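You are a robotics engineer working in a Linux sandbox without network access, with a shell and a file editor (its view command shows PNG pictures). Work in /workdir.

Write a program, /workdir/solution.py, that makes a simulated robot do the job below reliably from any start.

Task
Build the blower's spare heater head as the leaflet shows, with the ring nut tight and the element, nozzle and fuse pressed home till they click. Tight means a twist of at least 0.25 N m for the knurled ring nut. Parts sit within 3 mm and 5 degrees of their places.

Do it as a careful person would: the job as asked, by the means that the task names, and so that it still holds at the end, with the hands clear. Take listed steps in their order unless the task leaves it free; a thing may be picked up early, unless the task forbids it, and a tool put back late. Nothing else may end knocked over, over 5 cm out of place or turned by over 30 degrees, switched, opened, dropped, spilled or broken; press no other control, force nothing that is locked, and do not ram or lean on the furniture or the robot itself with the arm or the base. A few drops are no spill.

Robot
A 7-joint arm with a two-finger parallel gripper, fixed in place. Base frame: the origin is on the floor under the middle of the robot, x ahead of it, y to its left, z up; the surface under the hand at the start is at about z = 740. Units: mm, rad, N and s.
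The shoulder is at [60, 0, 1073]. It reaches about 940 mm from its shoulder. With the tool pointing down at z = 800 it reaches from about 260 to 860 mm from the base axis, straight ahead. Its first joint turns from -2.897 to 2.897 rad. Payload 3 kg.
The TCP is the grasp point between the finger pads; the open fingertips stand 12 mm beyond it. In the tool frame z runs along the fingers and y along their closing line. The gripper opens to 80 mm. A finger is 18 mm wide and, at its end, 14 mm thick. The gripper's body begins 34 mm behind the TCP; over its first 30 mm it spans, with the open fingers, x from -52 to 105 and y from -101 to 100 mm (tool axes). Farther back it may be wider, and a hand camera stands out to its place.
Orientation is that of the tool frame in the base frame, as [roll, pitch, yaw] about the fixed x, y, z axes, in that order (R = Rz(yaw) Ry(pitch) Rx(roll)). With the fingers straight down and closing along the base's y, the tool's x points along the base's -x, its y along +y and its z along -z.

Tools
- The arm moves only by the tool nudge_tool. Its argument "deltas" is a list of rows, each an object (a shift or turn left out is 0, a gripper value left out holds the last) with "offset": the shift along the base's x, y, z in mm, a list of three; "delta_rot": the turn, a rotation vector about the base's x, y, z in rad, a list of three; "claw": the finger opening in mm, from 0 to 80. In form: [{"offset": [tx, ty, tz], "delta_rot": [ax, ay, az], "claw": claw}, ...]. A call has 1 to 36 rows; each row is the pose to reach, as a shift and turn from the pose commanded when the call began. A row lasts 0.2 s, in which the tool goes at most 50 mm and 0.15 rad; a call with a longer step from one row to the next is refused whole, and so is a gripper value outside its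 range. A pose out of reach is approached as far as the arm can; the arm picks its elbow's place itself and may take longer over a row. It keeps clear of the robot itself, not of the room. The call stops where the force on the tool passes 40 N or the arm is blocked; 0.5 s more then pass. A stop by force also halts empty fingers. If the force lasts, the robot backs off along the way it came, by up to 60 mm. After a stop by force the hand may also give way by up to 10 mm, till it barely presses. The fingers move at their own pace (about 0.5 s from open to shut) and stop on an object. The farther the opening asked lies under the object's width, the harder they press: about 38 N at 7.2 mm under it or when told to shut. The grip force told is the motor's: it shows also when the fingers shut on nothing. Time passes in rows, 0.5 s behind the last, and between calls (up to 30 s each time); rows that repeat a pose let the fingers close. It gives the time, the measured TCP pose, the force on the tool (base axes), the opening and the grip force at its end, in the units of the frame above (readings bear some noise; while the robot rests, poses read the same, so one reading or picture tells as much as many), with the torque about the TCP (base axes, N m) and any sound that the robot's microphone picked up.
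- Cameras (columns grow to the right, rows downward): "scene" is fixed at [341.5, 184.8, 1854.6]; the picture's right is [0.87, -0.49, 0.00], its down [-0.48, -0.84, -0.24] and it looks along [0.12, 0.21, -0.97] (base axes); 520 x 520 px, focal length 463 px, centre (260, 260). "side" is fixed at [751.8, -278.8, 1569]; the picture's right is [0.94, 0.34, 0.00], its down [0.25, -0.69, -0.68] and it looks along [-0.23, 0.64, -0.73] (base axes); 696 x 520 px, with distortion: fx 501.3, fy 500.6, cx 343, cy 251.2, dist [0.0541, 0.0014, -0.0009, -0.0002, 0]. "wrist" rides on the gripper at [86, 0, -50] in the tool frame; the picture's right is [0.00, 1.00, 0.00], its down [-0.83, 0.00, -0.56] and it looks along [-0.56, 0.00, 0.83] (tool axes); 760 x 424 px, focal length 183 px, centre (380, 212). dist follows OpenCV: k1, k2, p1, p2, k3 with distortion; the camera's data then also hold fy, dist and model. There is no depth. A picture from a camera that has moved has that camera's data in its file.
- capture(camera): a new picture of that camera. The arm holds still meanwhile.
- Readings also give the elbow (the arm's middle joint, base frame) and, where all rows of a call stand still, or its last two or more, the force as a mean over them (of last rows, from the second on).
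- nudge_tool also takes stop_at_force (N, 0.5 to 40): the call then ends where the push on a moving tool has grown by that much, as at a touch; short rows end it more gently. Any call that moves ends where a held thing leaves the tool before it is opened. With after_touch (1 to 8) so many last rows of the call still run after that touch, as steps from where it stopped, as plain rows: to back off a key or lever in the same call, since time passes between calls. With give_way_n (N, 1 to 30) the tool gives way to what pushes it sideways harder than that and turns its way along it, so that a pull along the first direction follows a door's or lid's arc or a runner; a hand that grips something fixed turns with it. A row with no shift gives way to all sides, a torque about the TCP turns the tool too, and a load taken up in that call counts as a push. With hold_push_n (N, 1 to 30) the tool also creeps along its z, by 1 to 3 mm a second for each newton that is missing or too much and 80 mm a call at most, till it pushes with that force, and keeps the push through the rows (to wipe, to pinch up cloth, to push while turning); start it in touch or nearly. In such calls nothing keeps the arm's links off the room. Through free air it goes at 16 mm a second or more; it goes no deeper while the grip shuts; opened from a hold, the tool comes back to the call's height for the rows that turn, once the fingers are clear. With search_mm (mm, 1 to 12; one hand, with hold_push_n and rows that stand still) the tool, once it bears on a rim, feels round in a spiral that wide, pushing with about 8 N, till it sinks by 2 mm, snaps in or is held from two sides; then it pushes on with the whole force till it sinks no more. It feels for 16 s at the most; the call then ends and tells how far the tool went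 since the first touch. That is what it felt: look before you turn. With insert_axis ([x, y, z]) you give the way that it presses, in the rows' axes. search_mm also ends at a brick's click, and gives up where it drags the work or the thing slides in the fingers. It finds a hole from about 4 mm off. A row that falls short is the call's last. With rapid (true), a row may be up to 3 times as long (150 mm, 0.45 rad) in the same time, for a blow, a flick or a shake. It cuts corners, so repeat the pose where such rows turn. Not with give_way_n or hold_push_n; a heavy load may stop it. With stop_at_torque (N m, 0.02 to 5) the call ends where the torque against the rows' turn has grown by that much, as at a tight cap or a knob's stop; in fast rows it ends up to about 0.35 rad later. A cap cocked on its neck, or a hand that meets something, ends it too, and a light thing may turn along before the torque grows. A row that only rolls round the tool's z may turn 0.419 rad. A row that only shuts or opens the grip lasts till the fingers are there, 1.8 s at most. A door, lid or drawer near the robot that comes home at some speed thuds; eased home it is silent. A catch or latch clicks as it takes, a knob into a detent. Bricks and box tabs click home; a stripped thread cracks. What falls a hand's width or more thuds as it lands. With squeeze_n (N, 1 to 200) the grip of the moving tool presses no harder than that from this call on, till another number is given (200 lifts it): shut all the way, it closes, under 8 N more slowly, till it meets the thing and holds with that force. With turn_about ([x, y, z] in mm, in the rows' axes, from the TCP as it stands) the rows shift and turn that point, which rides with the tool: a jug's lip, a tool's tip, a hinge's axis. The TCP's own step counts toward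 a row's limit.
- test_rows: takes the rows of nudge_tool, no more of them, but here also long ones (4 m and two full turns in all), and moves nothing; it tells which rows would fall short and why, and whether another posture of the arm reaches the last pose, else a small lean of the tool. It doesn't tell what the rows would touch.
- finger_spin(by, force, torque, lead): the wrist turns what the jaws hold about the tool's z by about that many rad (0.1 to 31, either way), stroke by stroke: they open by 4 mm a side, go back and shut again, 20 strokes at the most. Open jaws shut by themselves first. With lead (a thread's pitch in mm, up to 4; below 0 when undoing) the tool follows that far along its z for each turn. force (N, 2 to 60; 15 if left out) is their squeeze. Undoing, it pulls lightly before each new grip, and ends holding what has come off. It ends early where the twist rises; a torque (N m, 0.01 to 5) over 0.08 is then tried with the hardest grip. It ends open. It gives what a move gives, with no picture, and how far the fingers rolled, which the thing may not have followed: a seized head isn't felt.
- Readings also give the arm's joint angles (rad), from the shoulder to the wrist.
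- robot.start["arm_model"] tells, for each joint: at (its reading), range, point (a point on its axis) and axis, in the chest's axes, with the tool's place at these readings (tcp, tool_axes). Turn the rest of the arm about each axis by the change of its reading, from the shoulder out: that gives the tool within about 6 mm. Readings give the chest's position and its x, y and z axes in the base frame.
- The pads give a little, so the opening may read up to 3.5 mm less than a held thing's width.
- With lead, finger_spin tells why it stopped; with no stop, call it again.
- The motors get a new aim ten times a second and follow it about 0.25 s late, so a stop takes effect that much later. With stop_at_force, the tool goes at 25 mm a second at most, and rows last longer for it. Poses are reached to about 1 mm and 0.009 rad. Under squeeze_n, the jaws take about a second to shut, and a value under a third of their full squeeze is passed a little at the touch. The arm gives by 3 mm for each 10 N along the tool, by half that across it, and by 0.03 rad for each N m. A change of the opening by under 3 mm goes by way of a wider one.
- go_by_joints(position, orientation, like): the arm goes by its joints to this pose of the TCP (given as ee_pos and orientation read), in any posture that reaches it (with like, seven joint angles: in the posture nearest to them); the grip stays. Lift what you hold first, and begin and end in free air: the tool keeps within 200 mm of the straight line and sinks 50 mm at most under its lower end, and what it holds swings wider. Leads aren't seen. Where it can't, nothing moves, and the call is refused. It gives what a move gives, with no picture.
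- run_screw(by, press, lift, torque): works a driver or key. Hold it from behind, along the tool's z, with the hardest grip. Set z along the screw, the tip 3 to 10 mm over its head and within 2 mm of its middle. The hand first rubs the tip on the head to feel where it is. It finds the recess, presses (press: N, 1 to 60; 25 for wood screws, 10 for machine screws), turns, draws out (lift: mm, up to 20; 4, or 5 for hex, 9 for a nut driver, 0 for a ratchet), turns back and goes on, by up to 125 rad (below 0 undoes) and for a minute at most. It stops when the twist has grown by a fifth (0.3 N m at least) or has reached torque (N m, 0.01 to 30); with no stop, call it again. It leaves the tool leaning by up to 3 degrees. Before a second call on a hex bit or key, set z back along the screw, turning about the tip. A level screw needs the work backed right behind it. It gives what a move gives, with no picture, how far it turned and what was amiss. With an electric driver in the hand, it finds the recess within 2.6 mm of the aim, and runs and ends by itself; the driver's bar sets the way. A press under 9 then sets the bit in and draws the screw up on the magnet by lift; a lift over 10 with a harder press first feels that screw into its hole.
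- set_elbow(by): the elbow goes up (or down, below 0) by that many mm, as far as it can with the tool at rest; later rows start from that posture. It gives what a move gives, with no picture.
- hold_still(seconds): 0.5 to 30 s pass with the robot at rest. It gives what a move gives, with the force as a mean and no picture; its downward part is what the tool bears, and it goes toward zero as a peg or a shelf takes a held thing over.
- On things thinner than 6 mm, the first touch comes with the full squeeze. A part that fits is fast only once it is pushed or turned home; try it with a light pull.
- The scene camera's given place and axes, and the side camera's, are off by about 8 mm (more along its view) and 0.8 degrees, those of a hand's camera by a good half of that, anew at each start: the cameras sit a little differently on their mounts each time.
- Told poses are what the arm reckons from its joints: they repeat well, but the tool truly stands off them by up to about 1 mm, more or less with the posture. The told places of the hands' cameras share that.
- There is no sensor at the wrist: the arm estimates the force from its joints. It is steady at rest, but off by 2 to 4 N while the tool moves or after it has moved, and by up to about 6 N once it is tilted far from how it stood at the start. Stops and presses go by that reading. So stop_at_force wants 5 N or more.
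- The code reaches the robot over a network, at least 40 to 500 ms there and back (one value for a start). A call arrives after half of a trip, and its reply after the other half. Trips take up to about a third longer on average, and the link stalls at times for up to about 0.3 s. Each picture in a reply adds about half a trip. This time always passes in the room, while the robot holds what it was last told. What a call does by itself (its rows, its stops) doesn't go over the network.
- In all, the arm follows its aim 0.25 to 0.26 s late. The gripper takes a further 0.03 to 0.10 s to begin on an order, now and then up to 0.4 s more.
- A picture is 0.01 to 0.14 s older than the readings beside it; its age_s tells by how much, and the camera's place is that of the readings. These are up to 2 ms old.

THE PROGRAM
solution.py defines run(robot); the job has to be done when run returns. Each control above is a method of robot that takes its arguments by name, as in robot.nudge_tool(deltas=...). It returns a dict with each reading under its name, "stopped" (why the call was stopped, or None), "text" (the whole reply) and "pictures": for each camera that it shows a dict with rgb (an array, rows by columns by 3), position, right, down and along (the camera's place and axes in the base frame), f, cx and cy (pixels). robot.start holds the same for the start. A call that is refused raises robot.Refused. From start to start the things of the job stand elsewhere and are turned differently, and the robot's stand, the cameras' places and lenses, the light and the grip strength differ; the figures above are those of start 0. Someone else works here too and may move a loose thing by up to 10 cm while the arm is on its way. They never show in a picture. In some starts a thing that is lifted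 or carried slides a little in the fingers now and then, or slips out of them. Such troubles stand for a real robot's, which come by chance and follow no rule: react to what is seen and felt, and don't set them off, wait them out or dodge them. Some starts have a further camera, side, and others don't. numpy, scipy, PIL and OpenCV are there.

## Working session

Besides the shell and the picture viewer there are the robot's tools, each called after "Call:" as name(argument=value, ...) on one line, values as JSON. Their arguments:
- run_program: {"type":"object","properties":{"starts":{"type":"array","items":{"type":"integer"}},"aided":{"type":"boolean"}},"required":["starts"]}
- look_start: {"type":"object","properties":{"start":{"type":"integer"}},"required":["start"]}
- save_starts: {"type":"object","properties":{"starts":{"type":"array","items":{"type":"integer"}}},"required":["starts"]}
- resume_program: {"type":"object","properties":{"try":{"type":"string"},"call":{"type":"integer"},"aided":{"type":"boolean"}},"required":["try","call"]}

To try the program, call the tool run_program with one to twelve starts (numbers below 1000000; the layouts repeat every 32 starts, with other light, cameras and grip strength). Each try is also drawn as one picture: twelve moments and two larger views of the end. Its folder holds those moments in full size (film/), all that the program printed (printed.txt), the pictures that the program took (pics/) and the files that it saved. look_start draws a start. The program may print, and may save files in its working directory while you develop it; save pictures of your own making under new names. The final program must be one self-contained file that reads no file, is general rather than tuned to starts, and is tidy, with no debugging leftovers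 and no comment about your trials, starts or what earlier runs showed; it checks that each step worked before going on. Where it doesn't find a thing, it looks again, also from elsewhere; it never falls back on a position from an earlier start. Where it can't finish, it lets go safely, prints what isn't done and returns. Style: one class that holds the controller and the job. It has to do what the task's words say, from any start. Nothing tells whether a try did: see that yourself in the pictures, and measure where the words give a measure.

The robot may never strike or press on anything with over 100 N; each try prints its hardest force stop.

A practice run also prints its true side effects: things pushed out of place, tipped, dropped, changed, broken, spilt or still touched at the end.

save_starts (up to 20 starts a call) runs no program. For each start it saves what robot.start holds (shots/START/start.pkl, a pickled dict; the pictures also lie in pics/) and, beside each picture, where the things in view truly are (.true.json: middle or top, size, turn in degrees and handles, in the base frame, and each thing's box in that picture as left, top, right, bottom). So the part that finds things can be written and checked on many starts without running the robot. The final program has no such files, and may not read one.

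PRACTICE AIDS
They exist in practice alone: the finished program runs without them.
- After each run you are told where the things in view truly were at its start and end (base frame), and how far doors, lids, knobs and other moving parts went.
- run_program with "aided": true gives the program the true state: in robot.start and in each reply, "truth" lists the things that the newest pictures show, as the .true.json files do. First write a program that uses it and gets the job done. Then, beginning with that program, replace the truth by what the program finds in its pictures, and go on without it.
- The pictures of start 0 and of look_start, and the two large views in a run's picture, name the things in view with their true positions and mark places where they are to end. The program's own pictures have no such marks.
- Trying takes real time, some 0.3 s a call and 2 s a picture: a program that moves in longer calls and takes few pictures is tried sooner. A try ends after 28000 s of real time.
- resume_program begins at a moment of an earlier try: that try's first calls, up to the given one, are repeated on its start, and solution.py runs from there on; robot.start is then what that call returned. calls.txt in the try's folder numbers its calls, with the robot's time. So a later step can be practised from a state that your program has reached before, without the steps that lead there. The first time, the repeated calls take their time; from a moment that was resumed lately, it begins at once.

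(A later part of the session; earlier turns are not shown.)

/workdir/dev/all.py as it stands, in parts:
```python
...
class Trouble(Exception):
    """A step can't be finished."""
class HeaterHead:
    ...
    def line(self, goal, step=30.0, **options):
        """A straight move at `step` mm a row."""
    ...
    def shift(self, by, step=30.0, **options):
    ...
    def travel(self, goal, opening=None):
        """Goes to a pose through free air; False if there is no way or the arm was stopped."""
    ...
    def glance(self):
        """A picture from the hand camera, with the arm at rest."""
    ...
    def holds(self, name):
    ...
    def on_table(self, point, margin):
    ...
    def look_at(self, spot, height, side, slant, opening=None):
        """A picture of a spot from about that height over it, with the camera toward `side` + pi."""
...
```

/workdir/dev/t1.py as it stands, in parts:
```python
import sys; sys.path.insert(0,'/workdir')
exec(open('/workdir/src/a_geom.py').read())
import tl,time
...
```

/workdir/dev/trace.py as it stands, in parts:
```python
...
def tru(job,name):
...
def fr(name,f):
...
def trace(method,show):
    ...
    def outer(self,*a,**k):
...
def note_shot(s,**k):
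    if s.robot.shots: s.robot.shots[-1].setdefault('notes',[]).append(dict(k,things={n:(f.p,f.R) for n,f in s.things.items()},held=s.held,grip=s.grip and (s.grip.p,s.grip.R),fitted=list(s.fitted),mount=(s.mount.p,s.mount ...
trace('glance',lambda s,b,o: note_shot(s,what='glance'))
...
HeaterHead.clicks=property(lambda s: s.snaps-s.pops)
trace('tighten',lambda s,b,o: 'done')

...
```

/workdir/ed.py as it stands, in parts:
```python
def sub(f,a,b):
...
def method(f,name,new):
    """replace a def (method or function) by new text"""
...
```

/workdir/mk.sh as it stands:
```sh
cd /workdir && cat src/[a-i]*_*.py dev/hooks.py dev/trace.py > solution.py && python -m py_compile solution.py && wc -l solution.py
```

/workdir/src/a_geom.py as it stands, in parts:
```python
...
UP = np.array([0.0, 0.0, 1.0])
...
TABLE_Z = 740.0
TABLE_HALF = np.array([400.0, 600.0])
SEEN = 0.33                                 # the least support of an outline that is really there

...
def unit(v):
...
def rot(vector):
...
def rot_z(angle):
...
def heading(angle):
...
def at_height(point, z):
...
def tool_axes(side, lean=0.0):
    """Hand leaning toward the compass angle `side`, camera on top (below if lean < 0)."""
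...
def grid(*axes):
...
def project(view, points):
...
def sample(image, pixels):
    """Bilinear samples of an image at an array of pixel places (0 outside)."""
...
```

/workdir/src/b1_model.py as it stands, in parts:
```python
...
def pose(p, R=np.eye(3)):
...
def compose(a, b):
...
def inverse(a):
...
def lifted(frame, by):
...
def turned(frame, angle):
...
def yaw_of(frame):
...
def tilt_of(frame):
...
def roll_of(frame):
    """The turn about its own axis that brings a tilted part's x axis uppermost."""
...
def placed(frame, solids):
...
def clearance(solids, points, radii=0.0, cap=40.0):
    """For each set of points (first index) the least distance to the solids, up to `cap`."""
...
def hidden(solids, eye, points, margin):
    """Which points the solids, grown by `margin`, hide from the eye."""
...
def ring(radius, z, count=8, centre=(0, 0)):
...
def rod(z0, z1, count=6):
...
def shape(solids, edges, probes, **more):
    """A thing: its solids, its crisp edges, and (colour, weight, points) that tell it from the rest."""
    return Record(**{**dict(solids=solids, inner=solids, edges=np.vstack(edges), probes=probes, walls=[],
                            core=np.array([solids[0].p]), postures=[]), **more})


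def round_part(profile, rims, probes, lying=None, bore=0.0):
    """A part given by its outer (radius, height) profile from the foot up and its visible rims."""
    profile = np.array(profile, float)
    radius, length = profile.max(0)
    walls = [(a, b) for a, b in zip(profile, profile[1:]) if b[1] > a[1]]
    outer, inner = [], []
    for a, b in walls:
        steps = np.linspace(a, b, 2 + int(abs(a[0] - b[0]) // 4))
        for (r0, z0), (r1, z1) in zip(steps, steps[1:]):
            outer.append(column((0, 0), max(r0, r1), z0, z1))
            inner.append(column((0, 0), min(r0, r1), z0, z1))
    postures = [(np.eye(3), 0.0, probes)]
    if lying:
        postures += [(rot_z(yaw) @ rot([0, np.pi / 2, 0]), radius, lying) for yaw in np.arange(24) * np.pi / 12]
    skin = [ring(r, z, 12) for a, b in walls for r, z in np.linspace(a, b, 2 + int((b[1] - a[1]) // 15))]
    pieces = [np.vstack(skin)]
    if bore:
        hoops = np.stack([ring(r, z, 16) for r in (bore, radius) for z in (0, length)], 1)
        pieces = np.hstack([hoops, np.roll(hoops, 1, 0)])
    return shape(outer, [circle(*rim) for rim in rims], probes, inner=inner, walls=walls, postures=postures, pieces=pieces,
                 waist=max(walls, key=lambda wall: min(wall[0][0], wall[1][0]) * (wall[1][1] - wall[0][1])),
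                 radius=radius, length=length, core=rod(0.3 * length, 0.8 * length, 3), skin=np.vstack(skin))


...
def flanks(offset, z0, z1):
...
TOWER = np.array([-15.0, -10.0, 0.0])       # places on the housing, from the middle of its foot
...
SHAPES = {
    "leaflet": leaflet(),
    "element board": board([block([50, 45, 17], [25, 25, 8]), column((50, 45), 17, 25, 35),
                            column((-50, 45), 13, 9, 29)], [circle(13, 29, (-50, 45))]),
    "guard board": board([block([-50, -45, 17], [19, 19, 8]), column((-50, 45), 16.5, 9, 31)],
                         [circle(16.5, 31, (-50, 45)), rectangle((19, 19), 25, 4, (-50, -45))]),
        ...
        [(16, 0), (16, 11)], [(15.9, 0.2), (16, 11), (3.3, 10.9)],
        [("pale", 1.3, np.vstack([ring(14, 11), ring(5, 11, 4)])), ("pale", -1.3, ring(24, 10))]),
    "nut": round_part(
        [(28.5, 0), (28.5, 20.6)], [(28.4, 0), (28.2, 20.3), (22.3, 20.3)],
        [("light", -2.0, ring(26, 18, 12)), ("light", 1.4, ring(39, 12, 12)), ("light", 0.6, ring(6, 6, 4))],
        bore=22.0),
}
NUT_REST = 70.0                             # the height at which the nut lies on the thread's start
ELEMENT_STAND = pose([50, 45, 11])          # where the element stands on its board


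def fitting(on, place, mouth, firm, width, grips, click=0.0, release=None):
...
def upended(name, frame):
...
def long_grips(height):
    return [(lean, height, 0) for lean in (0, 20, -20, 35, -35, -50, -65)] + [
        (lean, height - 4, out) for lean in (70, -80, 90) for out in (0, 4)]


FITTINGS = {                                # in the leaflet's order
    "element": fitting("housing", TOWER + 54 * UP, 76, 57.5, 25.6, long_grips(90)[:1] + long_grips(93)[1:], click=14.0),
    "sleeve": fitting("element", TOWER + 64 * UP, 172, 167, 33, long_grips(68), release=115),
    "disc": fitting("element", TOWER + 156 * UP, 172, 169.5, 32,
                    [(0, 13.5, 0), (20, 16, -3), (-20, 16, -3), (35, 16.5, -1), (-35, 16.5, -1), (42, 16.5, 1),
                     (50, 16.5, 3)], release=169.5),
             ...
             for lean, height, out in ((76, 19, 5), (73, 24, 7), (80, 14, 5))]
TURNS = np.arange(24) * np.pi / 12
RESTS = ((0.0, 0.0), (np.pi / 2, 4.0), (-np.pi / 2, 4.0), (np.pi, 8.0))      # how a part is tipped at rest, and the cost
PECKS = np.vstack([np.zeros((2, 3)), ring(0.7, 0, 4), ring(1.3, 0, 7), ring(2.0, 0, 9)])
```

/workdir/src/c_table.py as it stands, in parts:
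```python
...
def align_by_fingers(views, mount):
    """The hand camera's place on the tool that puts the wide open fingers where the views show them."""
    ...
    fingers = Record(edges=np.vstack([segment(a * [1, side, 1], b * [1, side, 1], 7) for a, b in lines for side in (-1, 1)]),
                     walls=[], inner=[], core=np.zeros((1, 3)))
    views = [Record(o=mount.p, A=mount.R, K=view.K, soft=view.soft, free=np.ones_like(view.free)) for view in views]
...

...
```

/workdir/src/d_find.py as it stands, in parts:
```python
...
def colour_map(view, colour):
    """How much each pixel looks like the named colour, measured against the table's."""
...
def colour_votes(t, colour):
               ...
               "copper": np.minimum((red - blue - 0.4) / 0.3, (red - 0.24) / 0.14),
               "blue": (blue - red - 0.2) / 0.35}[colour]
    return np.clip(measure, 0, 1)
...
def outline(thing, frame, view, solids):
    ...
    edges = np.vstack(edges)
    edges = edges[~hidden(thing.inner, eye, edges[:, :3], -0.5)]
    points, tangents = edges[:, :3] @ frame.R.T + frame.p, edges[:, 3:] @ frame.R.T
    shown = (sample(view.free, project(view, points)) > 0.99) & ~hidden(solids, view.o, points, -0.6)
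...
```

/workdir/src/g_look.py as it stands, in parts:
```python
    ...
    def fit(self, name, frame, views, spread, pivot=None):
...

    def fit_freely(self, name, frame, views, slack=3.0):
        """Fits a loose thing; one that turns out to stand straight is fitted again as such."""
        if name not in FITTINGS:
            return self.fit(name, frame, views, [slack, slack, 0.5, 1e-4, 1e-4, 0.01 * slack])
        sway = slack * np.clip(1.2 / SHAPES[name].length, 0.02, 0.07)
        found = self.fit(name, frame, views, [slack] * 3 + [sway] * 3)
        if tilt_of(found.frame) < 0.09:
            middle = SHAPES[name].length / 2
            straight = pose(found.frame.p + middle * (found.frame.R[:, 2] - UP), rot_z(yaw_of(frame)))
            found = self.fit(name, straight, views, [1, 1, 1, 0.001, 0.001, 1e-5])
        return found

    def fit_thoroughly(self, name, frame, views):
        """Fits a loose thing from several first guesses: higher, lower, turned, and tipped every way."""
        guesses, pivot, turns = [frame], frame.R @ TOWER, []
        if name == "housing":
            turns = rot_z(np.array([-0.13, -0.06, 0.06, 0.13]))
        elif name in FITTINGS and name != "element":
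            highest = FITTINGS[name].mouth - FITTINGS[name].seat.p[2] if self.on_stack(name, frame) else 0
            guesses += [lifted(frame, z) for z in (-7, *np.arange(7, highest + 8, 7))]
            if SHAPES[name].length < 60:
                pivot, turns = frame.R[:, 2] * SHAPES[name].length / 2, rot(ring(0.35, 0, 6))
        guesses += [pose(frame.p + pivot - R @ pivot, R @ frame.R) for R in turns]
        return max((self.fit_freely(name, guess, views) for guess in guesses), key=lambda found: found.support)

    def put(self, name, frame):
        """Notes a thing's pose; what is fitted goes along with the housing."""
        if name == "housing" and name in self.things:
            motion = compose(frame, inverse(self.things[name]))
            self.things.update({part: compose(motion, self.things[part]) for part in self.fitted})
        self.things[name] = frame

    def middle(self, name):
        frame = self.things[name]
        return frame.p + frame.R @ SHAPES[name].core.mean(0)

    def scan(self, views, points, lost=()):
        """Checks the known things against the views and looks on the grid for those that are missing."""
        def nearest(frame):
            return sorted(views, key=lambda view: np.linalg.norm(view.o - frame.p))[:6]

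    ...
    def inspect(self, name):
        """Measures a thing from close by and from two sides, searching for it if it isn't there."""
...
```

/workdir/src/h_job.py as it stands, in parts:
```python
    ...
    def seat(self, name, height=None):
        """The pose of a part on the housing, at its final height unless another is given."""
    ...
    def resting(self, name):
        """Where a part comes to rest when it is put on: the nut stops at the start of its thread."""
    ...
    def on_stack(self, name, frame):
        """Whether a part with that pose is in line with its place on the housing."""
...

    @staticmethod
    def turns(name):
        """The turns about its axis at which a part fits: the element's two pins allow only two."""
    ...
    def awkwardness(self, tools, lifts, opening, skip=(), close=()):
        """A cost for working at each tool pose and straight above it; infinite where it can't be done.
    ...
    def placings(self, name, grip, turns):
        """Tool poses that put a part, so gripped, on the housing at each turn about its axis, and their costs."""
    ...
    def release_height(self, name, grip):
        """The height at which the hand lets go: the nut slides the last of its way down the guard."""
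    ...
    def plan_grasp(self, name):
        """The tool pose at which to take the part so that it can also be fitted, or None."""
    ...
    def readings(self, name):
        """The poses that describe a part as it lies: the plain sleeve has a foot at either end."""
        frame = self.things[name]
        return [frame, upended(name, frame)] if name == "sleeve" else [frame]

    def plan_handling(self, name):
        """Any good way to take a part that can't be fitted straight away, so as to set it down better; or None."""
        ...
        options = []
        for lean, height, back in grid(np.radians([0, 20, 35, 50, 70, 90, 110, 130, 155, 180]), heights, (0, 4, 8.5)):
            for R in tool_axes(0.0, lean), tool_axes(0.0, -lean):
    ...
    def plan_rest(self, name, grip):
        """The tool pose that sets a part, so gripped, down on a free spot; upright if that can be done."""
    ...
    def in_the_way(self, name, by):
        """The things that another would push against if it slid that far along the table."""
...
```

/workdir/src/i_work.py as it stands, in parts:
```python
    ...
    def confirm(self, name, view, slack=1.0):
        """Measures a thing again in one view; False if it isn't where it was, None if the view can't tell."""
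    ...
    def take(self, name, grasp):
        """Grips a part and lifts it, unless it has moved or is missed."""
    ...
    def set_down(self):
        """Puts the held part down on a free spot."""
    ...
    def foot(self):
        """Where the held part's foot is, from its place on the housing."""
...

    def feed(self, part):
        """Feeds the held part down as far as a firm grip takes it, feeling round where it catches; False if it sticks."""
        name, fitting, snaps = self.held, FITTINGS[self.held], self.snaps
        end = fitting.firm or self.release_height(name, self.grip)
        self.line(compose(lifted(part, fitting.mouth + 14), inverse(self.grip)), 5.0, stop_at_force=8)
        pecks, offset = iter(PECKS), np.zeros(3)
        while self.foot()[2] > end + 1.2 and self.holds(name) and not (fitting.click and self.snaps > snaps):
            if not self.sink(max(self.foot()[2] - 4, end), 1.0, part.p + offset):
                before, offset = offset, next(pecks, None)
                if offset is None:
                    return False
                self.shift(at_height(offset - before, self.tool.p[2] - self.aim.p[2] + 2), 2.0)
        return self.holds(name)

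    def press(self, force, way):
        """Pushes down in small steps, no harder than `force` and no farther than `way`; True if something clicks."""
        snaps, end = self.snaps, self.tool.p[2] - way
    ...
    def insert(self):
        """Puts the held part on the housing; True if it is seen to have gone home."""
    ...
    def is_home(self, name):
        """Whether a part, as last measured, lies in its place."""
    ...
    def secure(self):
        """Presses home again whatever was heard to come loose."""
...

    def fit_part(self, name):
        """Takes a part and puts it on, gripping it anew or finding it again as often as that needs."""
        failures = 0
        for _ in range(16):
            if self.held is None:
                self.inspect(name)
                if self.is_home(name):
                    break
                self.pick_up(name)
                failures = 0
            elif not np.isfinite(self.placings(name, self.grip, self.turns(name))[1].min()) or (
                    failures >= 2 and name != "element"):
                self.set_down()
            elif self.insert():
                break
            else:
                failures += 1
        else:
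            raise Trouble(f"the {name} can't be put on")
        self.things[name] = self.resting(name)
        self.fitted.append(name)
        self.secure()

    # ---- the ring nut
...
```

View /workdir/v/a.png

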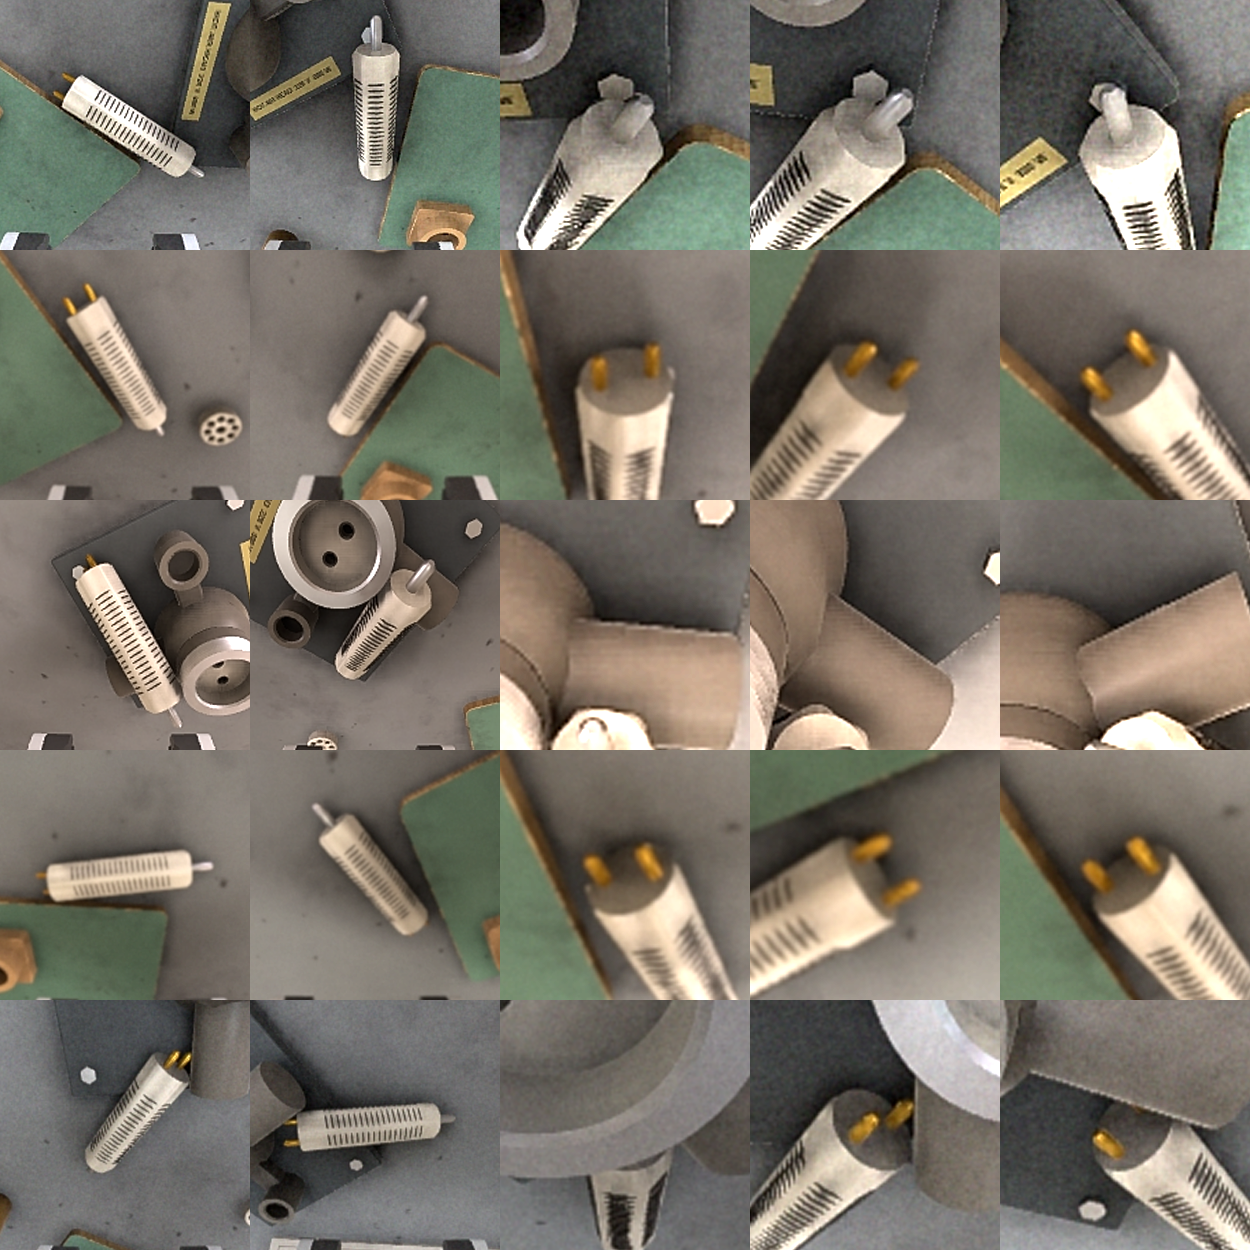

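```bash
cd /workdir; cat > /tmp/e3.py <<'EOF'
from ed import *
# --- models
sub('src/b1_model.py','''def round_part(profile, rims, probes, lying=None, bore=0.0):
    """A part given by its outer (radius, height) profile from the foot up and its visible rims."""''',
'''def round_part(profile, rims, probes, lying, bore=None):
    """A part given by its outer (radius, height) profile from the foot up and its visible rims.

    A ring that can be seen through also has the radii of its bore at the foot and at the top.
    """''')
sub('src/b1_model.py','''    postures = [(np.eye(3), 0.0, probes)]
    if lying:
        postures += [(rot_z(yaw) @ rot([0, np.pi / 2, 0]), radius, lying) for yaw in np.arange(24) * np.pi / 12]
''','''    postures = [(np.eye(3), 0.0, probes)] + [(rot_z(yaw) @ rot([0, np.pi / 2, 0]), radius, lying) for yaw in TURNS]
''')
sub('src/b1_model.py','for r in (bore, radius) for z','for r in (min(bore), radius) for z')
sub('src/b1_model.py','''postures=postures, pieces=pieces,
''','''postures=postures,
                 pieces=pieces, bore=bore,
''')
sub('src/b1_model.py','core=np.array([solids[0].p]), postures=[])','core=np.array([solids[0].p]), postures=[], bore=None)')
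sub('src/c_table.py','walls=[], inner=[], core=np.zeros((1, 3)))','walls=[], inner=[], bore=None, core=np.zeros((1, 3)))')
sub('src/b1_model.py','TURNS = np.arange(24) * np.pi / 12\n','')
sub('src/a_geom.py','SEEN = 0.33 ','TURNS = np.arange(24) * np.pi / 12\nSEEN = 0.33 ')
sub('src/b1_model.py','''("pale", -1.3, ring(24, 10))]),''','''("pale", -1.3, ring(24, 10))],
        [("pale", 1.0, ring(12, 5.5)), ("pale", -0.6, flanks(23, 2, 9)), ("pale", -0.6, rod(-14, 25, 2))]),''')
sub('src/b1_model.py','''[(28.4, 0), (28.2, 20.3), (22.3, 20.3)],''','''[(28.4, 0), (28.2, 20.3), (22.3, 20.3), (24.6, 0)],''')
sub('src/b1_model.py','''        bore=22.0),''','''        [("light", -1.6, ring(26, 10, 12)), ("light", 0.8, flanks(37, 2, 18)), ("light", 0.8, rod(-20, 40, 2))],
        bore=(24.6, 22.3)),''')
sub('src/b1_model.py','''ELEMENT_STAND = pose([50, 45, 11])          # where the element stands on its board
''','''ELEMENT_STAND = pose([50, 45, 11])          # where the element stands on its board
PINS = grid((-7, 7), [0], np.linspace(1.5, 8, 5))
''')
sub('src/b1_model.py','''RESTS = ((0.0, 0.0), (np.pi / 2, 4.0), (-np.pi / 2, 4.0), (np.pi, 8.0))      # how a part is tipped at rest, and the cost
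PECKS = np.vstack([np.zeros((2, 3)), ring(0.7, 0, 4), ring(1.3, 0, 7), ring(2.0, 0, 9)])
''','''RESTS = ((0.0, 0.0), (np.pi / 2, 4.0), (-np.pi / 2, 4.0), (np.pi, 8.0))      # how a part is tipped at rest, and the cost
PECKS = np.vstack([np.zeros((2, 3)), ring(0.7, 0, 4), ring(1.3, 0, 7), ring(2.0, 0, 9)])        # shifts, then a turn
PIN_PECKS = np.vstack([PECKS[1:6], np.outer([1, -1, 2, -2], 0.12 * UP), PECKS[6:13], np.outer([3, -3, 4, -4], 0.12 * UP)])
''')
sub('src/b1_model.py','''    return [(lean, height, 0) for lean in (0, 20, -20, 35, -35, -50, -65)] + [
        (lean, height - 4, out) for lean in (70, -80, 90) for out in (0, 4)]''',
'''    return [(lean, height, 0) for lean in (0, 20, -20, 35, -35)] + [
        (lean, height - 4, out) for lean in (-50, 50, -65, 70, -80, 90) for out in (0, 4)]''')
# --- outlines
sub('src/d_find.py','''    edges = edges[~hidden(thing.inner, eye, edges[:, :3], -0.5)]
''','''    shown = ~hidden(thing.inner, eye, edges[:, :3], -0.5)
    if thing.bore and not 0 < eye[2] < thing.length:
        near = int(eye[2] > 0)
        exits = edges[:, :2] + (eye[:2] - edges[:, :2]) * (near * thing.length - edges[:, 2:3]) / (eye[2] - edges[:, 2:3])
        shown |= np.maximum(np.hypot(*exits.T) - thing.bore[near], np.hypot(*edges[:, :2].T) - max(thing.bore)) < 0.1
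    edges = edges[shown]
''')
sub('src/d_find.py','''               "blue": (blue''','''               "brass": (red - blue - 0.35) / 1.2,
               "blue": (blue''')
# --- fitting
method('src/g_look.py','fit_freely','''    def fit_freely(self, name, frame, views, slack=3.0):
        """Fits a loose thing; one that turns out to stand straight is fitted again as such."""
        if name not in FITTINGS:
            return self.fit(name, frame, views, [slack, slack, 0.5, 1e-4, 1e-4, 0.01 * slack])
        thing = SHAPES[name]
        found = self.fit(name, frame, views, [slack] * 3 + [slack * np.clip(1.2 / thing.length, 0.02, 0.07)] * 3)
        if tilt_of(found.frame) < 0.09:
            straight = pose(found.frame.p + thing.length / 2 * (found.frame.R[:, 2] - UP), rot_z(yaw_of(frame)))
            found = self.fit(name, straight, views, [1, 1, 1, 0.001, 0.001, 1e-5])
        sunk = TABLE_Z - found.frame.p[2] - (thing.skin @ found.frame.R[2]).min()
        found.support *= np.clip(1.2 - sunk / 12, 0.5, 1)
        return found

    def guesses(self, name, frame):
        """Poses near the given one that a thing may have instead: higher, lower, turned, tipped, end for end."""
        def about(point, turn, lift=0.0):
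            return pose(point + rot(turn) @ (frame.p - point) + lift * UP, rot(turn) @ frame.R)

        if name not in FITTINGS:
            return [about(frame.p + frame.R @ TOWER, turn * UP) for turn in (-0.13, -0.06, 0.06, 0.13)]
        length, fallen = SHAPES[name].length, name in self.last_seen
        middle, level = frame.p + frame.R[:, 2] * length / 2, unit(np.cross(UP, frame.R[:, 2]))
        highest = FITTINGS[name].mouth - FITTINGS[name].seat.p[2] if self.on_stack(name, frame) else 0
        found = [lifted(frame, z) for z in (-7, *np.arange(7, highest + 8, 7))]
        if length < 60:
            found += [about(middle, turn) for turn in ring(0.35, 0, 6)]
            found += [pose(frame.p + by, frame.R) for by in ring(9, 0, 5)]
        if abs(frame.R[2, 2]) < 0.8:
            found += [about(middle, yaw * UP) for yaw in (-0.25, 0.25)]
            found += [about(middle, pitch * level, lift + abs(pitch) * length / 2)
                      for pitch, lift in grid((-0.5, -0.25, 0.25, 0.5), (-8, 6))]
            found += [about(middle + by * frame.R[:, 2], np.pi * unit(np.cross(level, frame.R[:, 2]))) for by in (-3, 3)]
        elif fallen and length > 60:
            found += [about(frame.p, turn) for turn in ring(0.2, 0, 6)]
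        if abs(frame.R[2, 2]) > 0.3:
            found.append(pose(middle - length / 2 * UP, rot_z(yaw_of(frame))))
        return found

    def fit_thoroughly(self, name, frame, views):
        """Fits a loose thing from many first guesses, and again from the best of them while that helps."""
        best = self.fit_freely(name, frame, views)
        for _ in range(3):
            before = best
            best = max([best] + [self.fit_freely(name, guess, views) for guess in self.guesses(name, frame)],
                       key=lambda found: found.support)
            frame = best.frame
            if best.support < before.support + 0.03:
                break
        if name in self.last_seen and name in ("nut", "guard", "nozzle", "fuse") and abs(frame.R[2, 2]) > 0.8:
            flipped = self.fit_freely(name, upended(name, frame), views)
            if flipped.support * flipped.frame.R[2, 2] ** 0 > best.support + 0.02 * frame.R[2, 2]:
                best = flipped
        return best
'''.replace(' * flipped.frame.R[2, 2] ** 0',''))
s=open('/workdir/src/g_look.py').read()
i=s.rindex('    def fit_thoroughly'); j=s.index('    def put(')
assert s.count('    def fit_thoroughly')==2
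open('/workdir/src/g_look.py','w').write(s[:i]+s[j:])
open('/workdir/src/g_look.py','a').write('''
    def find_pins(self, views):
        """Sees at which end a lying element has its pins and how they are turned; False if they can't be seen."""
        rolls, views = np.arange(60) * np.pi / 60, list(views)
        for _ in range(2):
            frame, found = self.things["element"], []
            views.append(self.look_at(frame.p, 90, np.arctan2(frame.R[1, 2], frame.R[0, 2]), 0.7))
            views = [view for view in views if view is not None]
            for end in frame, self.fit_freely("element", upended("element", frame), views).frame:
                pins = end.p + PINS @ (end.R @ rot_z(rolls)).swapaxes(1, 2)
                solids = self.solids(["element"]) + placed(end, SHAPES["element"].inner[1:])
                shown = np.array([~hidden(solids, view.o, pins.reshape(-1, 3), 0).reshape(pins.shape[:2]) for view in views])
                votes = np.array([sample(colour_map(view, "brass"), project(view, pins)) for view in views])
                score = ndimage.gaussian_filter1d((votes * shown).sum((0, 2)) / (shown.sum((0, 2)) + 5), 2, mode="wrap")
                found.append((score.max(), score.max() - score.min(), turned(end, rolls[score.argmax()])))
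            _, contrast, best = max(found, key=lambda other: other[0])
            self.things["element"] = best if contrast > 0.1 else upended("element", frame)
            if contrast > 0.1 and best.R[:, 2] @ frame.R[:, 2] > 0:
                return True
        return False
''')
# --- planning a push
sub('src/h_job.py','''    @staticmethod
    def approach_opening''','''    def plan_shove(self, name):
        """Where to set the shut fingers and which way to push, so as to get a part out of a tight spot; or None."""
        frame, middle, best, least = self.things[name], self.middle(name), None, np.inf
        own, others = placed(frame, SHAPES[name].solids), self.solids([name])
        hands = np.array([tool_axes(side, lean) for side, lean in grid(TURNS[::2], (0, 0.45, -0.45))])
        for way in heading(TURNS[::2]):
            room = clearance(others, (middle + 75 * way + 25 * UP)[None, None], cap=120.0)[0]
            if self.in_the_way(name, 60 * way) or not self.on_table(middle + 75 * way, 90):
                continue
            for target, sink in itertools.product(frame.p + SHAPES[name].core[:2] @ frame.R.T, (5, -2, -7)):
                behind = target - np.arange(0, 100, 2.0)[:, None] * way
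                tip = behind[np.argmax(clearance(own, behind[:, None]) > 20)] - sink * UP
                cost = np.full(len(hands), (120 - room) / 20 + (5 - sink) / 8 + 0.1 * self.dice.random())
                tools = [pose(tip - 12 * R[:, 2] + 9 * abs(R[2, 0]) * UP, R) for R in hands]
                for run, lifts, skip in ((0, (0, 60), ()), (40, (0,), [name]), (80, (0, 60), [name])):
                    open_ = np.flatnonzero(cost < least)
                    if len(open_):
                        cost[open_] += self.awkwardness([pose(tools[k].p + run * way, tools[k].R) for k in open_],
                                                        lifts, 0.0, skip) / 3
                if cost.min() < least:
                    best, least = Record(tool=tools[cost.argmin()], by=80 * way), cost.min()
        return best

    @staticmethod
    def approach_opening'''.replace(" + 0.1 * self.dice.random()",""))
sub('src/h_job.py','''        """The poses that describe a part as it lies: the plain sleeve has a foot at either end."""
        frame = self.things[name]
        return [frame, upended(name, frame)] if name == "sleeve" else [frame]''',
'''        """The poses that describe a part as it lies: the sleeve and the disc are the same either way up."""
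        frame = self.things[name]
        return [frame, upended(name, frame)] if name in ("sleeve", "disc") and tilt_of(frame) > 0.8 else [frame]''')
sub('src/h_job.py','heights, (0, 4, 8.5)):','heights, (0, 4, 7, 9.7)):')
# --- work
method('src/i_work.py','pick_up','''    def shove(self, name):
        """Pushes a part along the table to a freer spot; False if there is no way to."""
        plan = self.plan_shove(name)
        if plan and self.travel(lifted(plan.tool, 60), 0.0) and self.confirm(name, self.glance()) is not False:
            if self.line(plan.tool, 5.0, stop_at_force=5):
                self.shift(plan.by, 4.0, stop_at_force=6)
                self.last_seen[name] = self.things.pop(name).p + 0.8 * plan.by
                self.shift(-0.05 * plan.by)
            self.shift(60 * UP, 10.0)
        return plan is not None

    def relocate(self, name):
        """Takes a part any way that the hand can and sets it down on a free spot; False if there is no way to."""
        grasp = self.plan_handling(name)
        if grasp:
            self.take(name, grasp)
            if self.held:
                self.set_down()
        return grasp is not None

    def pick_up(self, name, views, tries):
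        """Takes a part so that it can be fitted, or else brings it to where that is easier."""
        if tries % 3 == 2 and not self.on_stack(name, self.things[name]) and self.shove(name):
            return
        known = name != "element" or tilt_of(self.things[name]) < 0.6 or self.find_pins(views)
        grasp = known and self.plan_grasp(name)
        if grasp:
            self.take(name, grasp)
        elif not (self.relocate(name) or self.shove(name)):
            raise Trouble(f"the hand can't get at the {name}")
''')
method('src/i_work.py','fit_part','''    def fit_part(self, name):
        """Takes a part and puts it on, gripping it anew or finding it again as often as that needs."""
        tries = failures = 0
        for _ in range(24):
            if self.held is None:
                views = self.inspect(name)
                if self.is_home(name):
                    break
                self.pick_up(name, views, tries)
                tries, failures = tries + 1, 0
            elif not np.isfinite(self.placings(name, self.grip, self.turns(name))[1].min()) or (
                    failures >= 2 and np.isfinite(self.plan_rest(name, self.grip).cost)):
                self.set_down()
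            elif self.insert():
                break
            else:
                tries, failures = 0, failures + 1
        else:
            raise Trouble(f"the {name} can't be put on")
        self.things[name] = self.resting(name)
        self.fitted.append(name)
        self.secure()
''')
sub('src/i_work.py','''                self.inspect(name)
                self.pick_up(name)
                if self.held:
                    self.set_down()
''','''                self.inspect(name)
                self.relocate(name)
''')
method('src/i_work.py','feed','''    def feed(self, part):
        """Feeds the held part down as far as a firm grip takes it, feeling round where it catches; False if it sticks."""
        name, fitting, snaps = self.held, FITTINGS[self.held], self.snaps
        end = fitting.firm or self.release_height(name, self.grip)
        self.line(compose(lifted(part, fitting.mouth + 14), inverse(self.grip)), 5.0, stop_at_force=8)
        pecks, peck = iter(PIN_PECKS if name == "element" else PECKS), np.zeros(3)
        while self.foot()[2] > end + 1.2 and self.holds(name) and not (fitting.click and self.snaps > snaps):
            if not self.sink(max(self.foot()[2] - 4, end), 1.0, part.p + peck):
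                before, peck = peck, next(pecks, None)
                if peck is None:
                    return False
                now, change = compose(self.aim, self.grip), peck - before
                now = pose(now.p + at_height(change, self.tool.p[2] - self.aim.p[2] + 2), now.R @ rot_z(change[2]))
                self.line(compose(now, inverse(self.grip)), 2.0)
        return self.holds(name)
''')
sub('dev/trace.py',"trace('tighten'","""trace('find_pins',lambda s,b,o,v: f'{o} '+fr('element',s.things['element'])+f' roll {np.degrees(roll_of(s.things["element"])):.0f} '+tru(s,'element'))
trace('plan_shove',lambda s,b,o,n: f'{n} '+str(o and (o.tool.p,o.by)))
trace('plan_grasp',lambda s,b,o,n: None if o else f'{n} None')
trace('tighten'""")
sub('dev/trace.py',"fitted=list(s.fitted),","fitted=list(s.fitted),last_seen=dict(s.last_seen),")
EOF
python /tmp/e3.py && sh mk.sh; ls dev/*.py | tr '\n' ' '; grep -l "scan(" dev/t*.py
```

```text
2053 solution.py
dev/all.py dev/base.py dev/base2.py dev/cal.py dev/drops.py dev/e1.py dev/e10.py dev/e11.py dev/e12.py dev/e2.py dev/e3.py dev/e4.py dev/e5.py dev/e6.py dev/e7.py dev/e8.py dev/e9.py dev/fake.py dev/hooks.py dev/lib.py dev/m1.py dev/m2.py dev/m3.py dev/resume.py dev/s1.py dev/s2.py dev/s3.py dev/t1.py dev/t10.py dev/t11.py dev/t12.py dev/t13.py dev/t14.py dev/t15.py dev/t16.py dev/t17.py dev/t18.py dev/t19.py dev/t2.py dev/t20.py dev/t21.py dev/t22.py dev/t23.py dev/t24.py dev/t25.py dev/t26.py dev/t27.py dev/t28.py dev/t29.py dev/t3.py dev/t30.py dev/t31.py dev/t32.py dev/t4.py dev/t5.py dev/t6.py dev/t7.py dev/t8.py dev/t9.py dev/trace.py dev/t6.py
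```

```bash
cd /workdir && ls && wc -l src/*.py dev/*.py && cat mk.sh && cat src/a_geom.py
```

```text
__pycache__
dev
ed.py
lg
mk.sh
mont.py
pics
runs
shots
solution.py
src
start0
tl.py
v
   123 src/a_geom.py
   290 src/b1_model.py
   139 src/b2_arm.py
   133 src/c_table.py
   166 src/d_find.py
   308 src/f_control.py
   175 src/g_look.py
   212 src/h_job.py
   415 src/i_work.py
     4 src/z_run.py
  1852 dev/all.py
    54 dev/base.py
    70 dev/base2.py
    66 dev/cal.py
    15 dev/drops.py
    18 dev/e1.py
    37 dev/e10.py
    33 dev/e11.py
    28 dev/e12.py
    15 dev/e2.py
    21 dev/e3.py
    28 dev/e4.py
    36 dev/e5.py
    13 dev/e6.py
    28 dev/e7.py
    27 dev/e8.py
    27 dev/e9.py
    24 dev/fake.py
    26 dev/hooks.py
   137 dev/lib.py
    16 dev/m1.py
    10 dev/m2.py
    19 dev/m3.py
    17 dev/resume.py
     6 dev/s1.py
    27 dev/s2.py
    16 dev/s3.py
    45 dev/t1.py
    12 dev/t10.py
    25 dev/t11.py
     8 dev/t12.py
    11 dev/t13.py
    19 dev/t14.py
    12 dev/t15.py
    14 dev/t16.py
     7 dev/t17.py
    23 dev/t18.py
    14 dev/t19.py
    18 dev/t2.py
    17 dev/t20.py
    22 dev/t21.py
     6 dev/t22.py
    15 dev/t23.py
     4 dev/t24.py
    14 dev/t25.py
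     8 dev/t26.py
     7 dev/t27.py
     8 dev/t28.py
    15 dev/t29.py
    29 dev/t3.py
    12 dev/t30.py
    20 dev/t31.py
    11 dev/t32.py
     8 dev/t4.py
    29 dev/t5.py
    14 dev/t6.py
     8 dev/t7.py
    26 dev/t8.py
     6 dev/t9.py
    66 dev/trace.py
  5184 total
cd /workdir && cat src/[a-i]*_*.py dev/hooks.py dev/trace.py > solution.py && python -m py_compile solution.py && wc -l solution.py
"""Builds the blower's spare heater head: element, sleeve, disc, guard, ring nut, nozzle, fuse.

Lengths are in mm and angles in rad, in the robot's base frame unless said otherwise.
"""
import contextlib
import copy
import functools
import itertools
from types import SimpleNamespace as Record

import cv2
import numpy as np
from scipy import ndimage
from scipy.optimize import least_squares
from scipy.spatial.transform import Rotation

UP = np.array([0.0, 0.0, 1.0])
TOOL_DOWN = np.diag([-1.0, 1.0, -1.0])
TABLE_Z = 740.0
TABLE_HALF = np.array([400.0, 600.0])
TURNS = np.arange(24) * np.pi / 12
SEEN = 0.33                                 # the least support of an outline that is really there


# ---------------------------------------------------------------- geometry

def unit(v):
    return v / np.maximum(np.linalg.norm(v, axis=-1, keepdims=True), 1e-9)


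def rot(vector):
    return Rotation.from_rotvec(vector).as_matrix()


def rot_vector(R):
    return Rotation.from_matrix(R).as_rotvec()


def rot_z(angle):
    return rot(np.multiply.outer(angle, UP))


def wrap(angle, period=2 * np.pi):
    return (angle + period / 2) % period - period / 2


def heading(angle):
    return np.stack([np.cos(angle), np.sin(angle), np.zeros_like(angle)], -1)


def at_height(point, z):
    return np.array([point[0], point[1], z], float)


def swing(a, b):
    """The shortest turn that takes direction a to direction b, as a rotation vector."""
    axis = np.cross(a, b)
    return unit(axis) * np.arctan2(np.linalg.norm(axis), np.dot(a, b))


def tool_axes(side, lean=0.0):
    """Hand leaning toward the compass angle `side`, camera on top (below if lean < 0)."""
    return rot_z(side) @ rot([0.0, lean, 0.0]) @ TOOL_DOWN


def grid(*axes):
    return np.stack(np.meshgrid(*axes, indexing="ij"), -1).reshape(-1, len(axes))


# ---------------------------------------------------------------- pictures

def make_view(picture):
    """A pinhole view with log colours; o and A are the camera's place and axes."""
    K = np.array([[picture["f"], 0, picture["cx"] - 0.5],
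                  [0, picture.get("fy", picture["f"]), picture["cy"] - 0.5], [0, 0, 1.0]])
    rgb = np.ascontiguousarray(picture["rgb"]).astype(np.float32)
    if picture.get("dist") is not None:
        rgb = cv2.undistort(rgb, K, np.array(picture["dist"], float))
    A = Rotation.from_matrix(np.stack([picture[k] for k in ("right", "down", "along")], 1))
    return Record(log=np.log(rgb + 8), soft=cv2.GaussianBlur(rgb, (0, 0), 0.6), K=K, A=A.as_matrix(),
                  o=np.array(picture["position"], float), free=(rgb.max(2) > 0).astype(np.float32), maps={})


def project(view, points):
    h = (points - view.o) @ (view.A @ view.K.T)
    return h[..., :2] / np.maximum(h[..., 2:], 1e-3)


def rays(view, pixels):
    pixels = np.asarray(pixels, float)
    return np.concatenate([pixels, np.ones_like(pixels[..., :1])], -1) @ np.linalg.inv(view.K).T @ view.A.T


def onto_level(view, pixels, z):
    d = rays(view, pixels)
    return view.o + d * (z - view.o[2]) / d[..., 2:]


def sample(image, pixels):
    """Bilinear samples of an image at an array of pixel places (0 outside)."""
    flat = np.clip(pixels.reshape(-1, 2), -9, 9999).astype(np.float32)
    padded = np.pad(flat, ((0, -len(flat) % 512 + 512), (0, 0))).reshape(-1, 512, 2)
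    values = cv2.remap(image, padded, None, cv2.INTER_LINEAR)
    return values.reshape((-1,) + image.shape[2:])[:len(flat)].reshape(pixels.shape[:-1] + image.shape[2:])


def tones(log):
    """Brightness, redness and blueness of log colours."""
    r, g, b = np.moveaxis(log, -1, 0)
    return np.stack([(r + g + b) / 3, r - g, b - g], -1)


def likeness(a, b, region):
    """The correlation of the fine detail that two views show in a region."""
    details = [cv2.GaussianBlur(grey, (0, 0), 1) - cv2.GaussianBlur(grey, (0, 0), 3)
               for grey in (a.log.mean(2), b.log.mean(2))]
    return np.corrcoef([detail[region] for detail in details])[0, 1] if region.sum() > 100 else 0.0


def plan_points(centre, yaw, half, cell, z=TABLE_Z):
    """A level grid of points round `centre`; the first index runs along the heading `yaw`."""
    a, b = (np.arange(-(h // cell), h // cell + 1) * cell for h in np.broadcast_to(half, 2))
    return at_height(centre, z) + a[:, None, None] * heading(yaw) + b[None, :, None] * heading(yaw + np.pi / 2)
```

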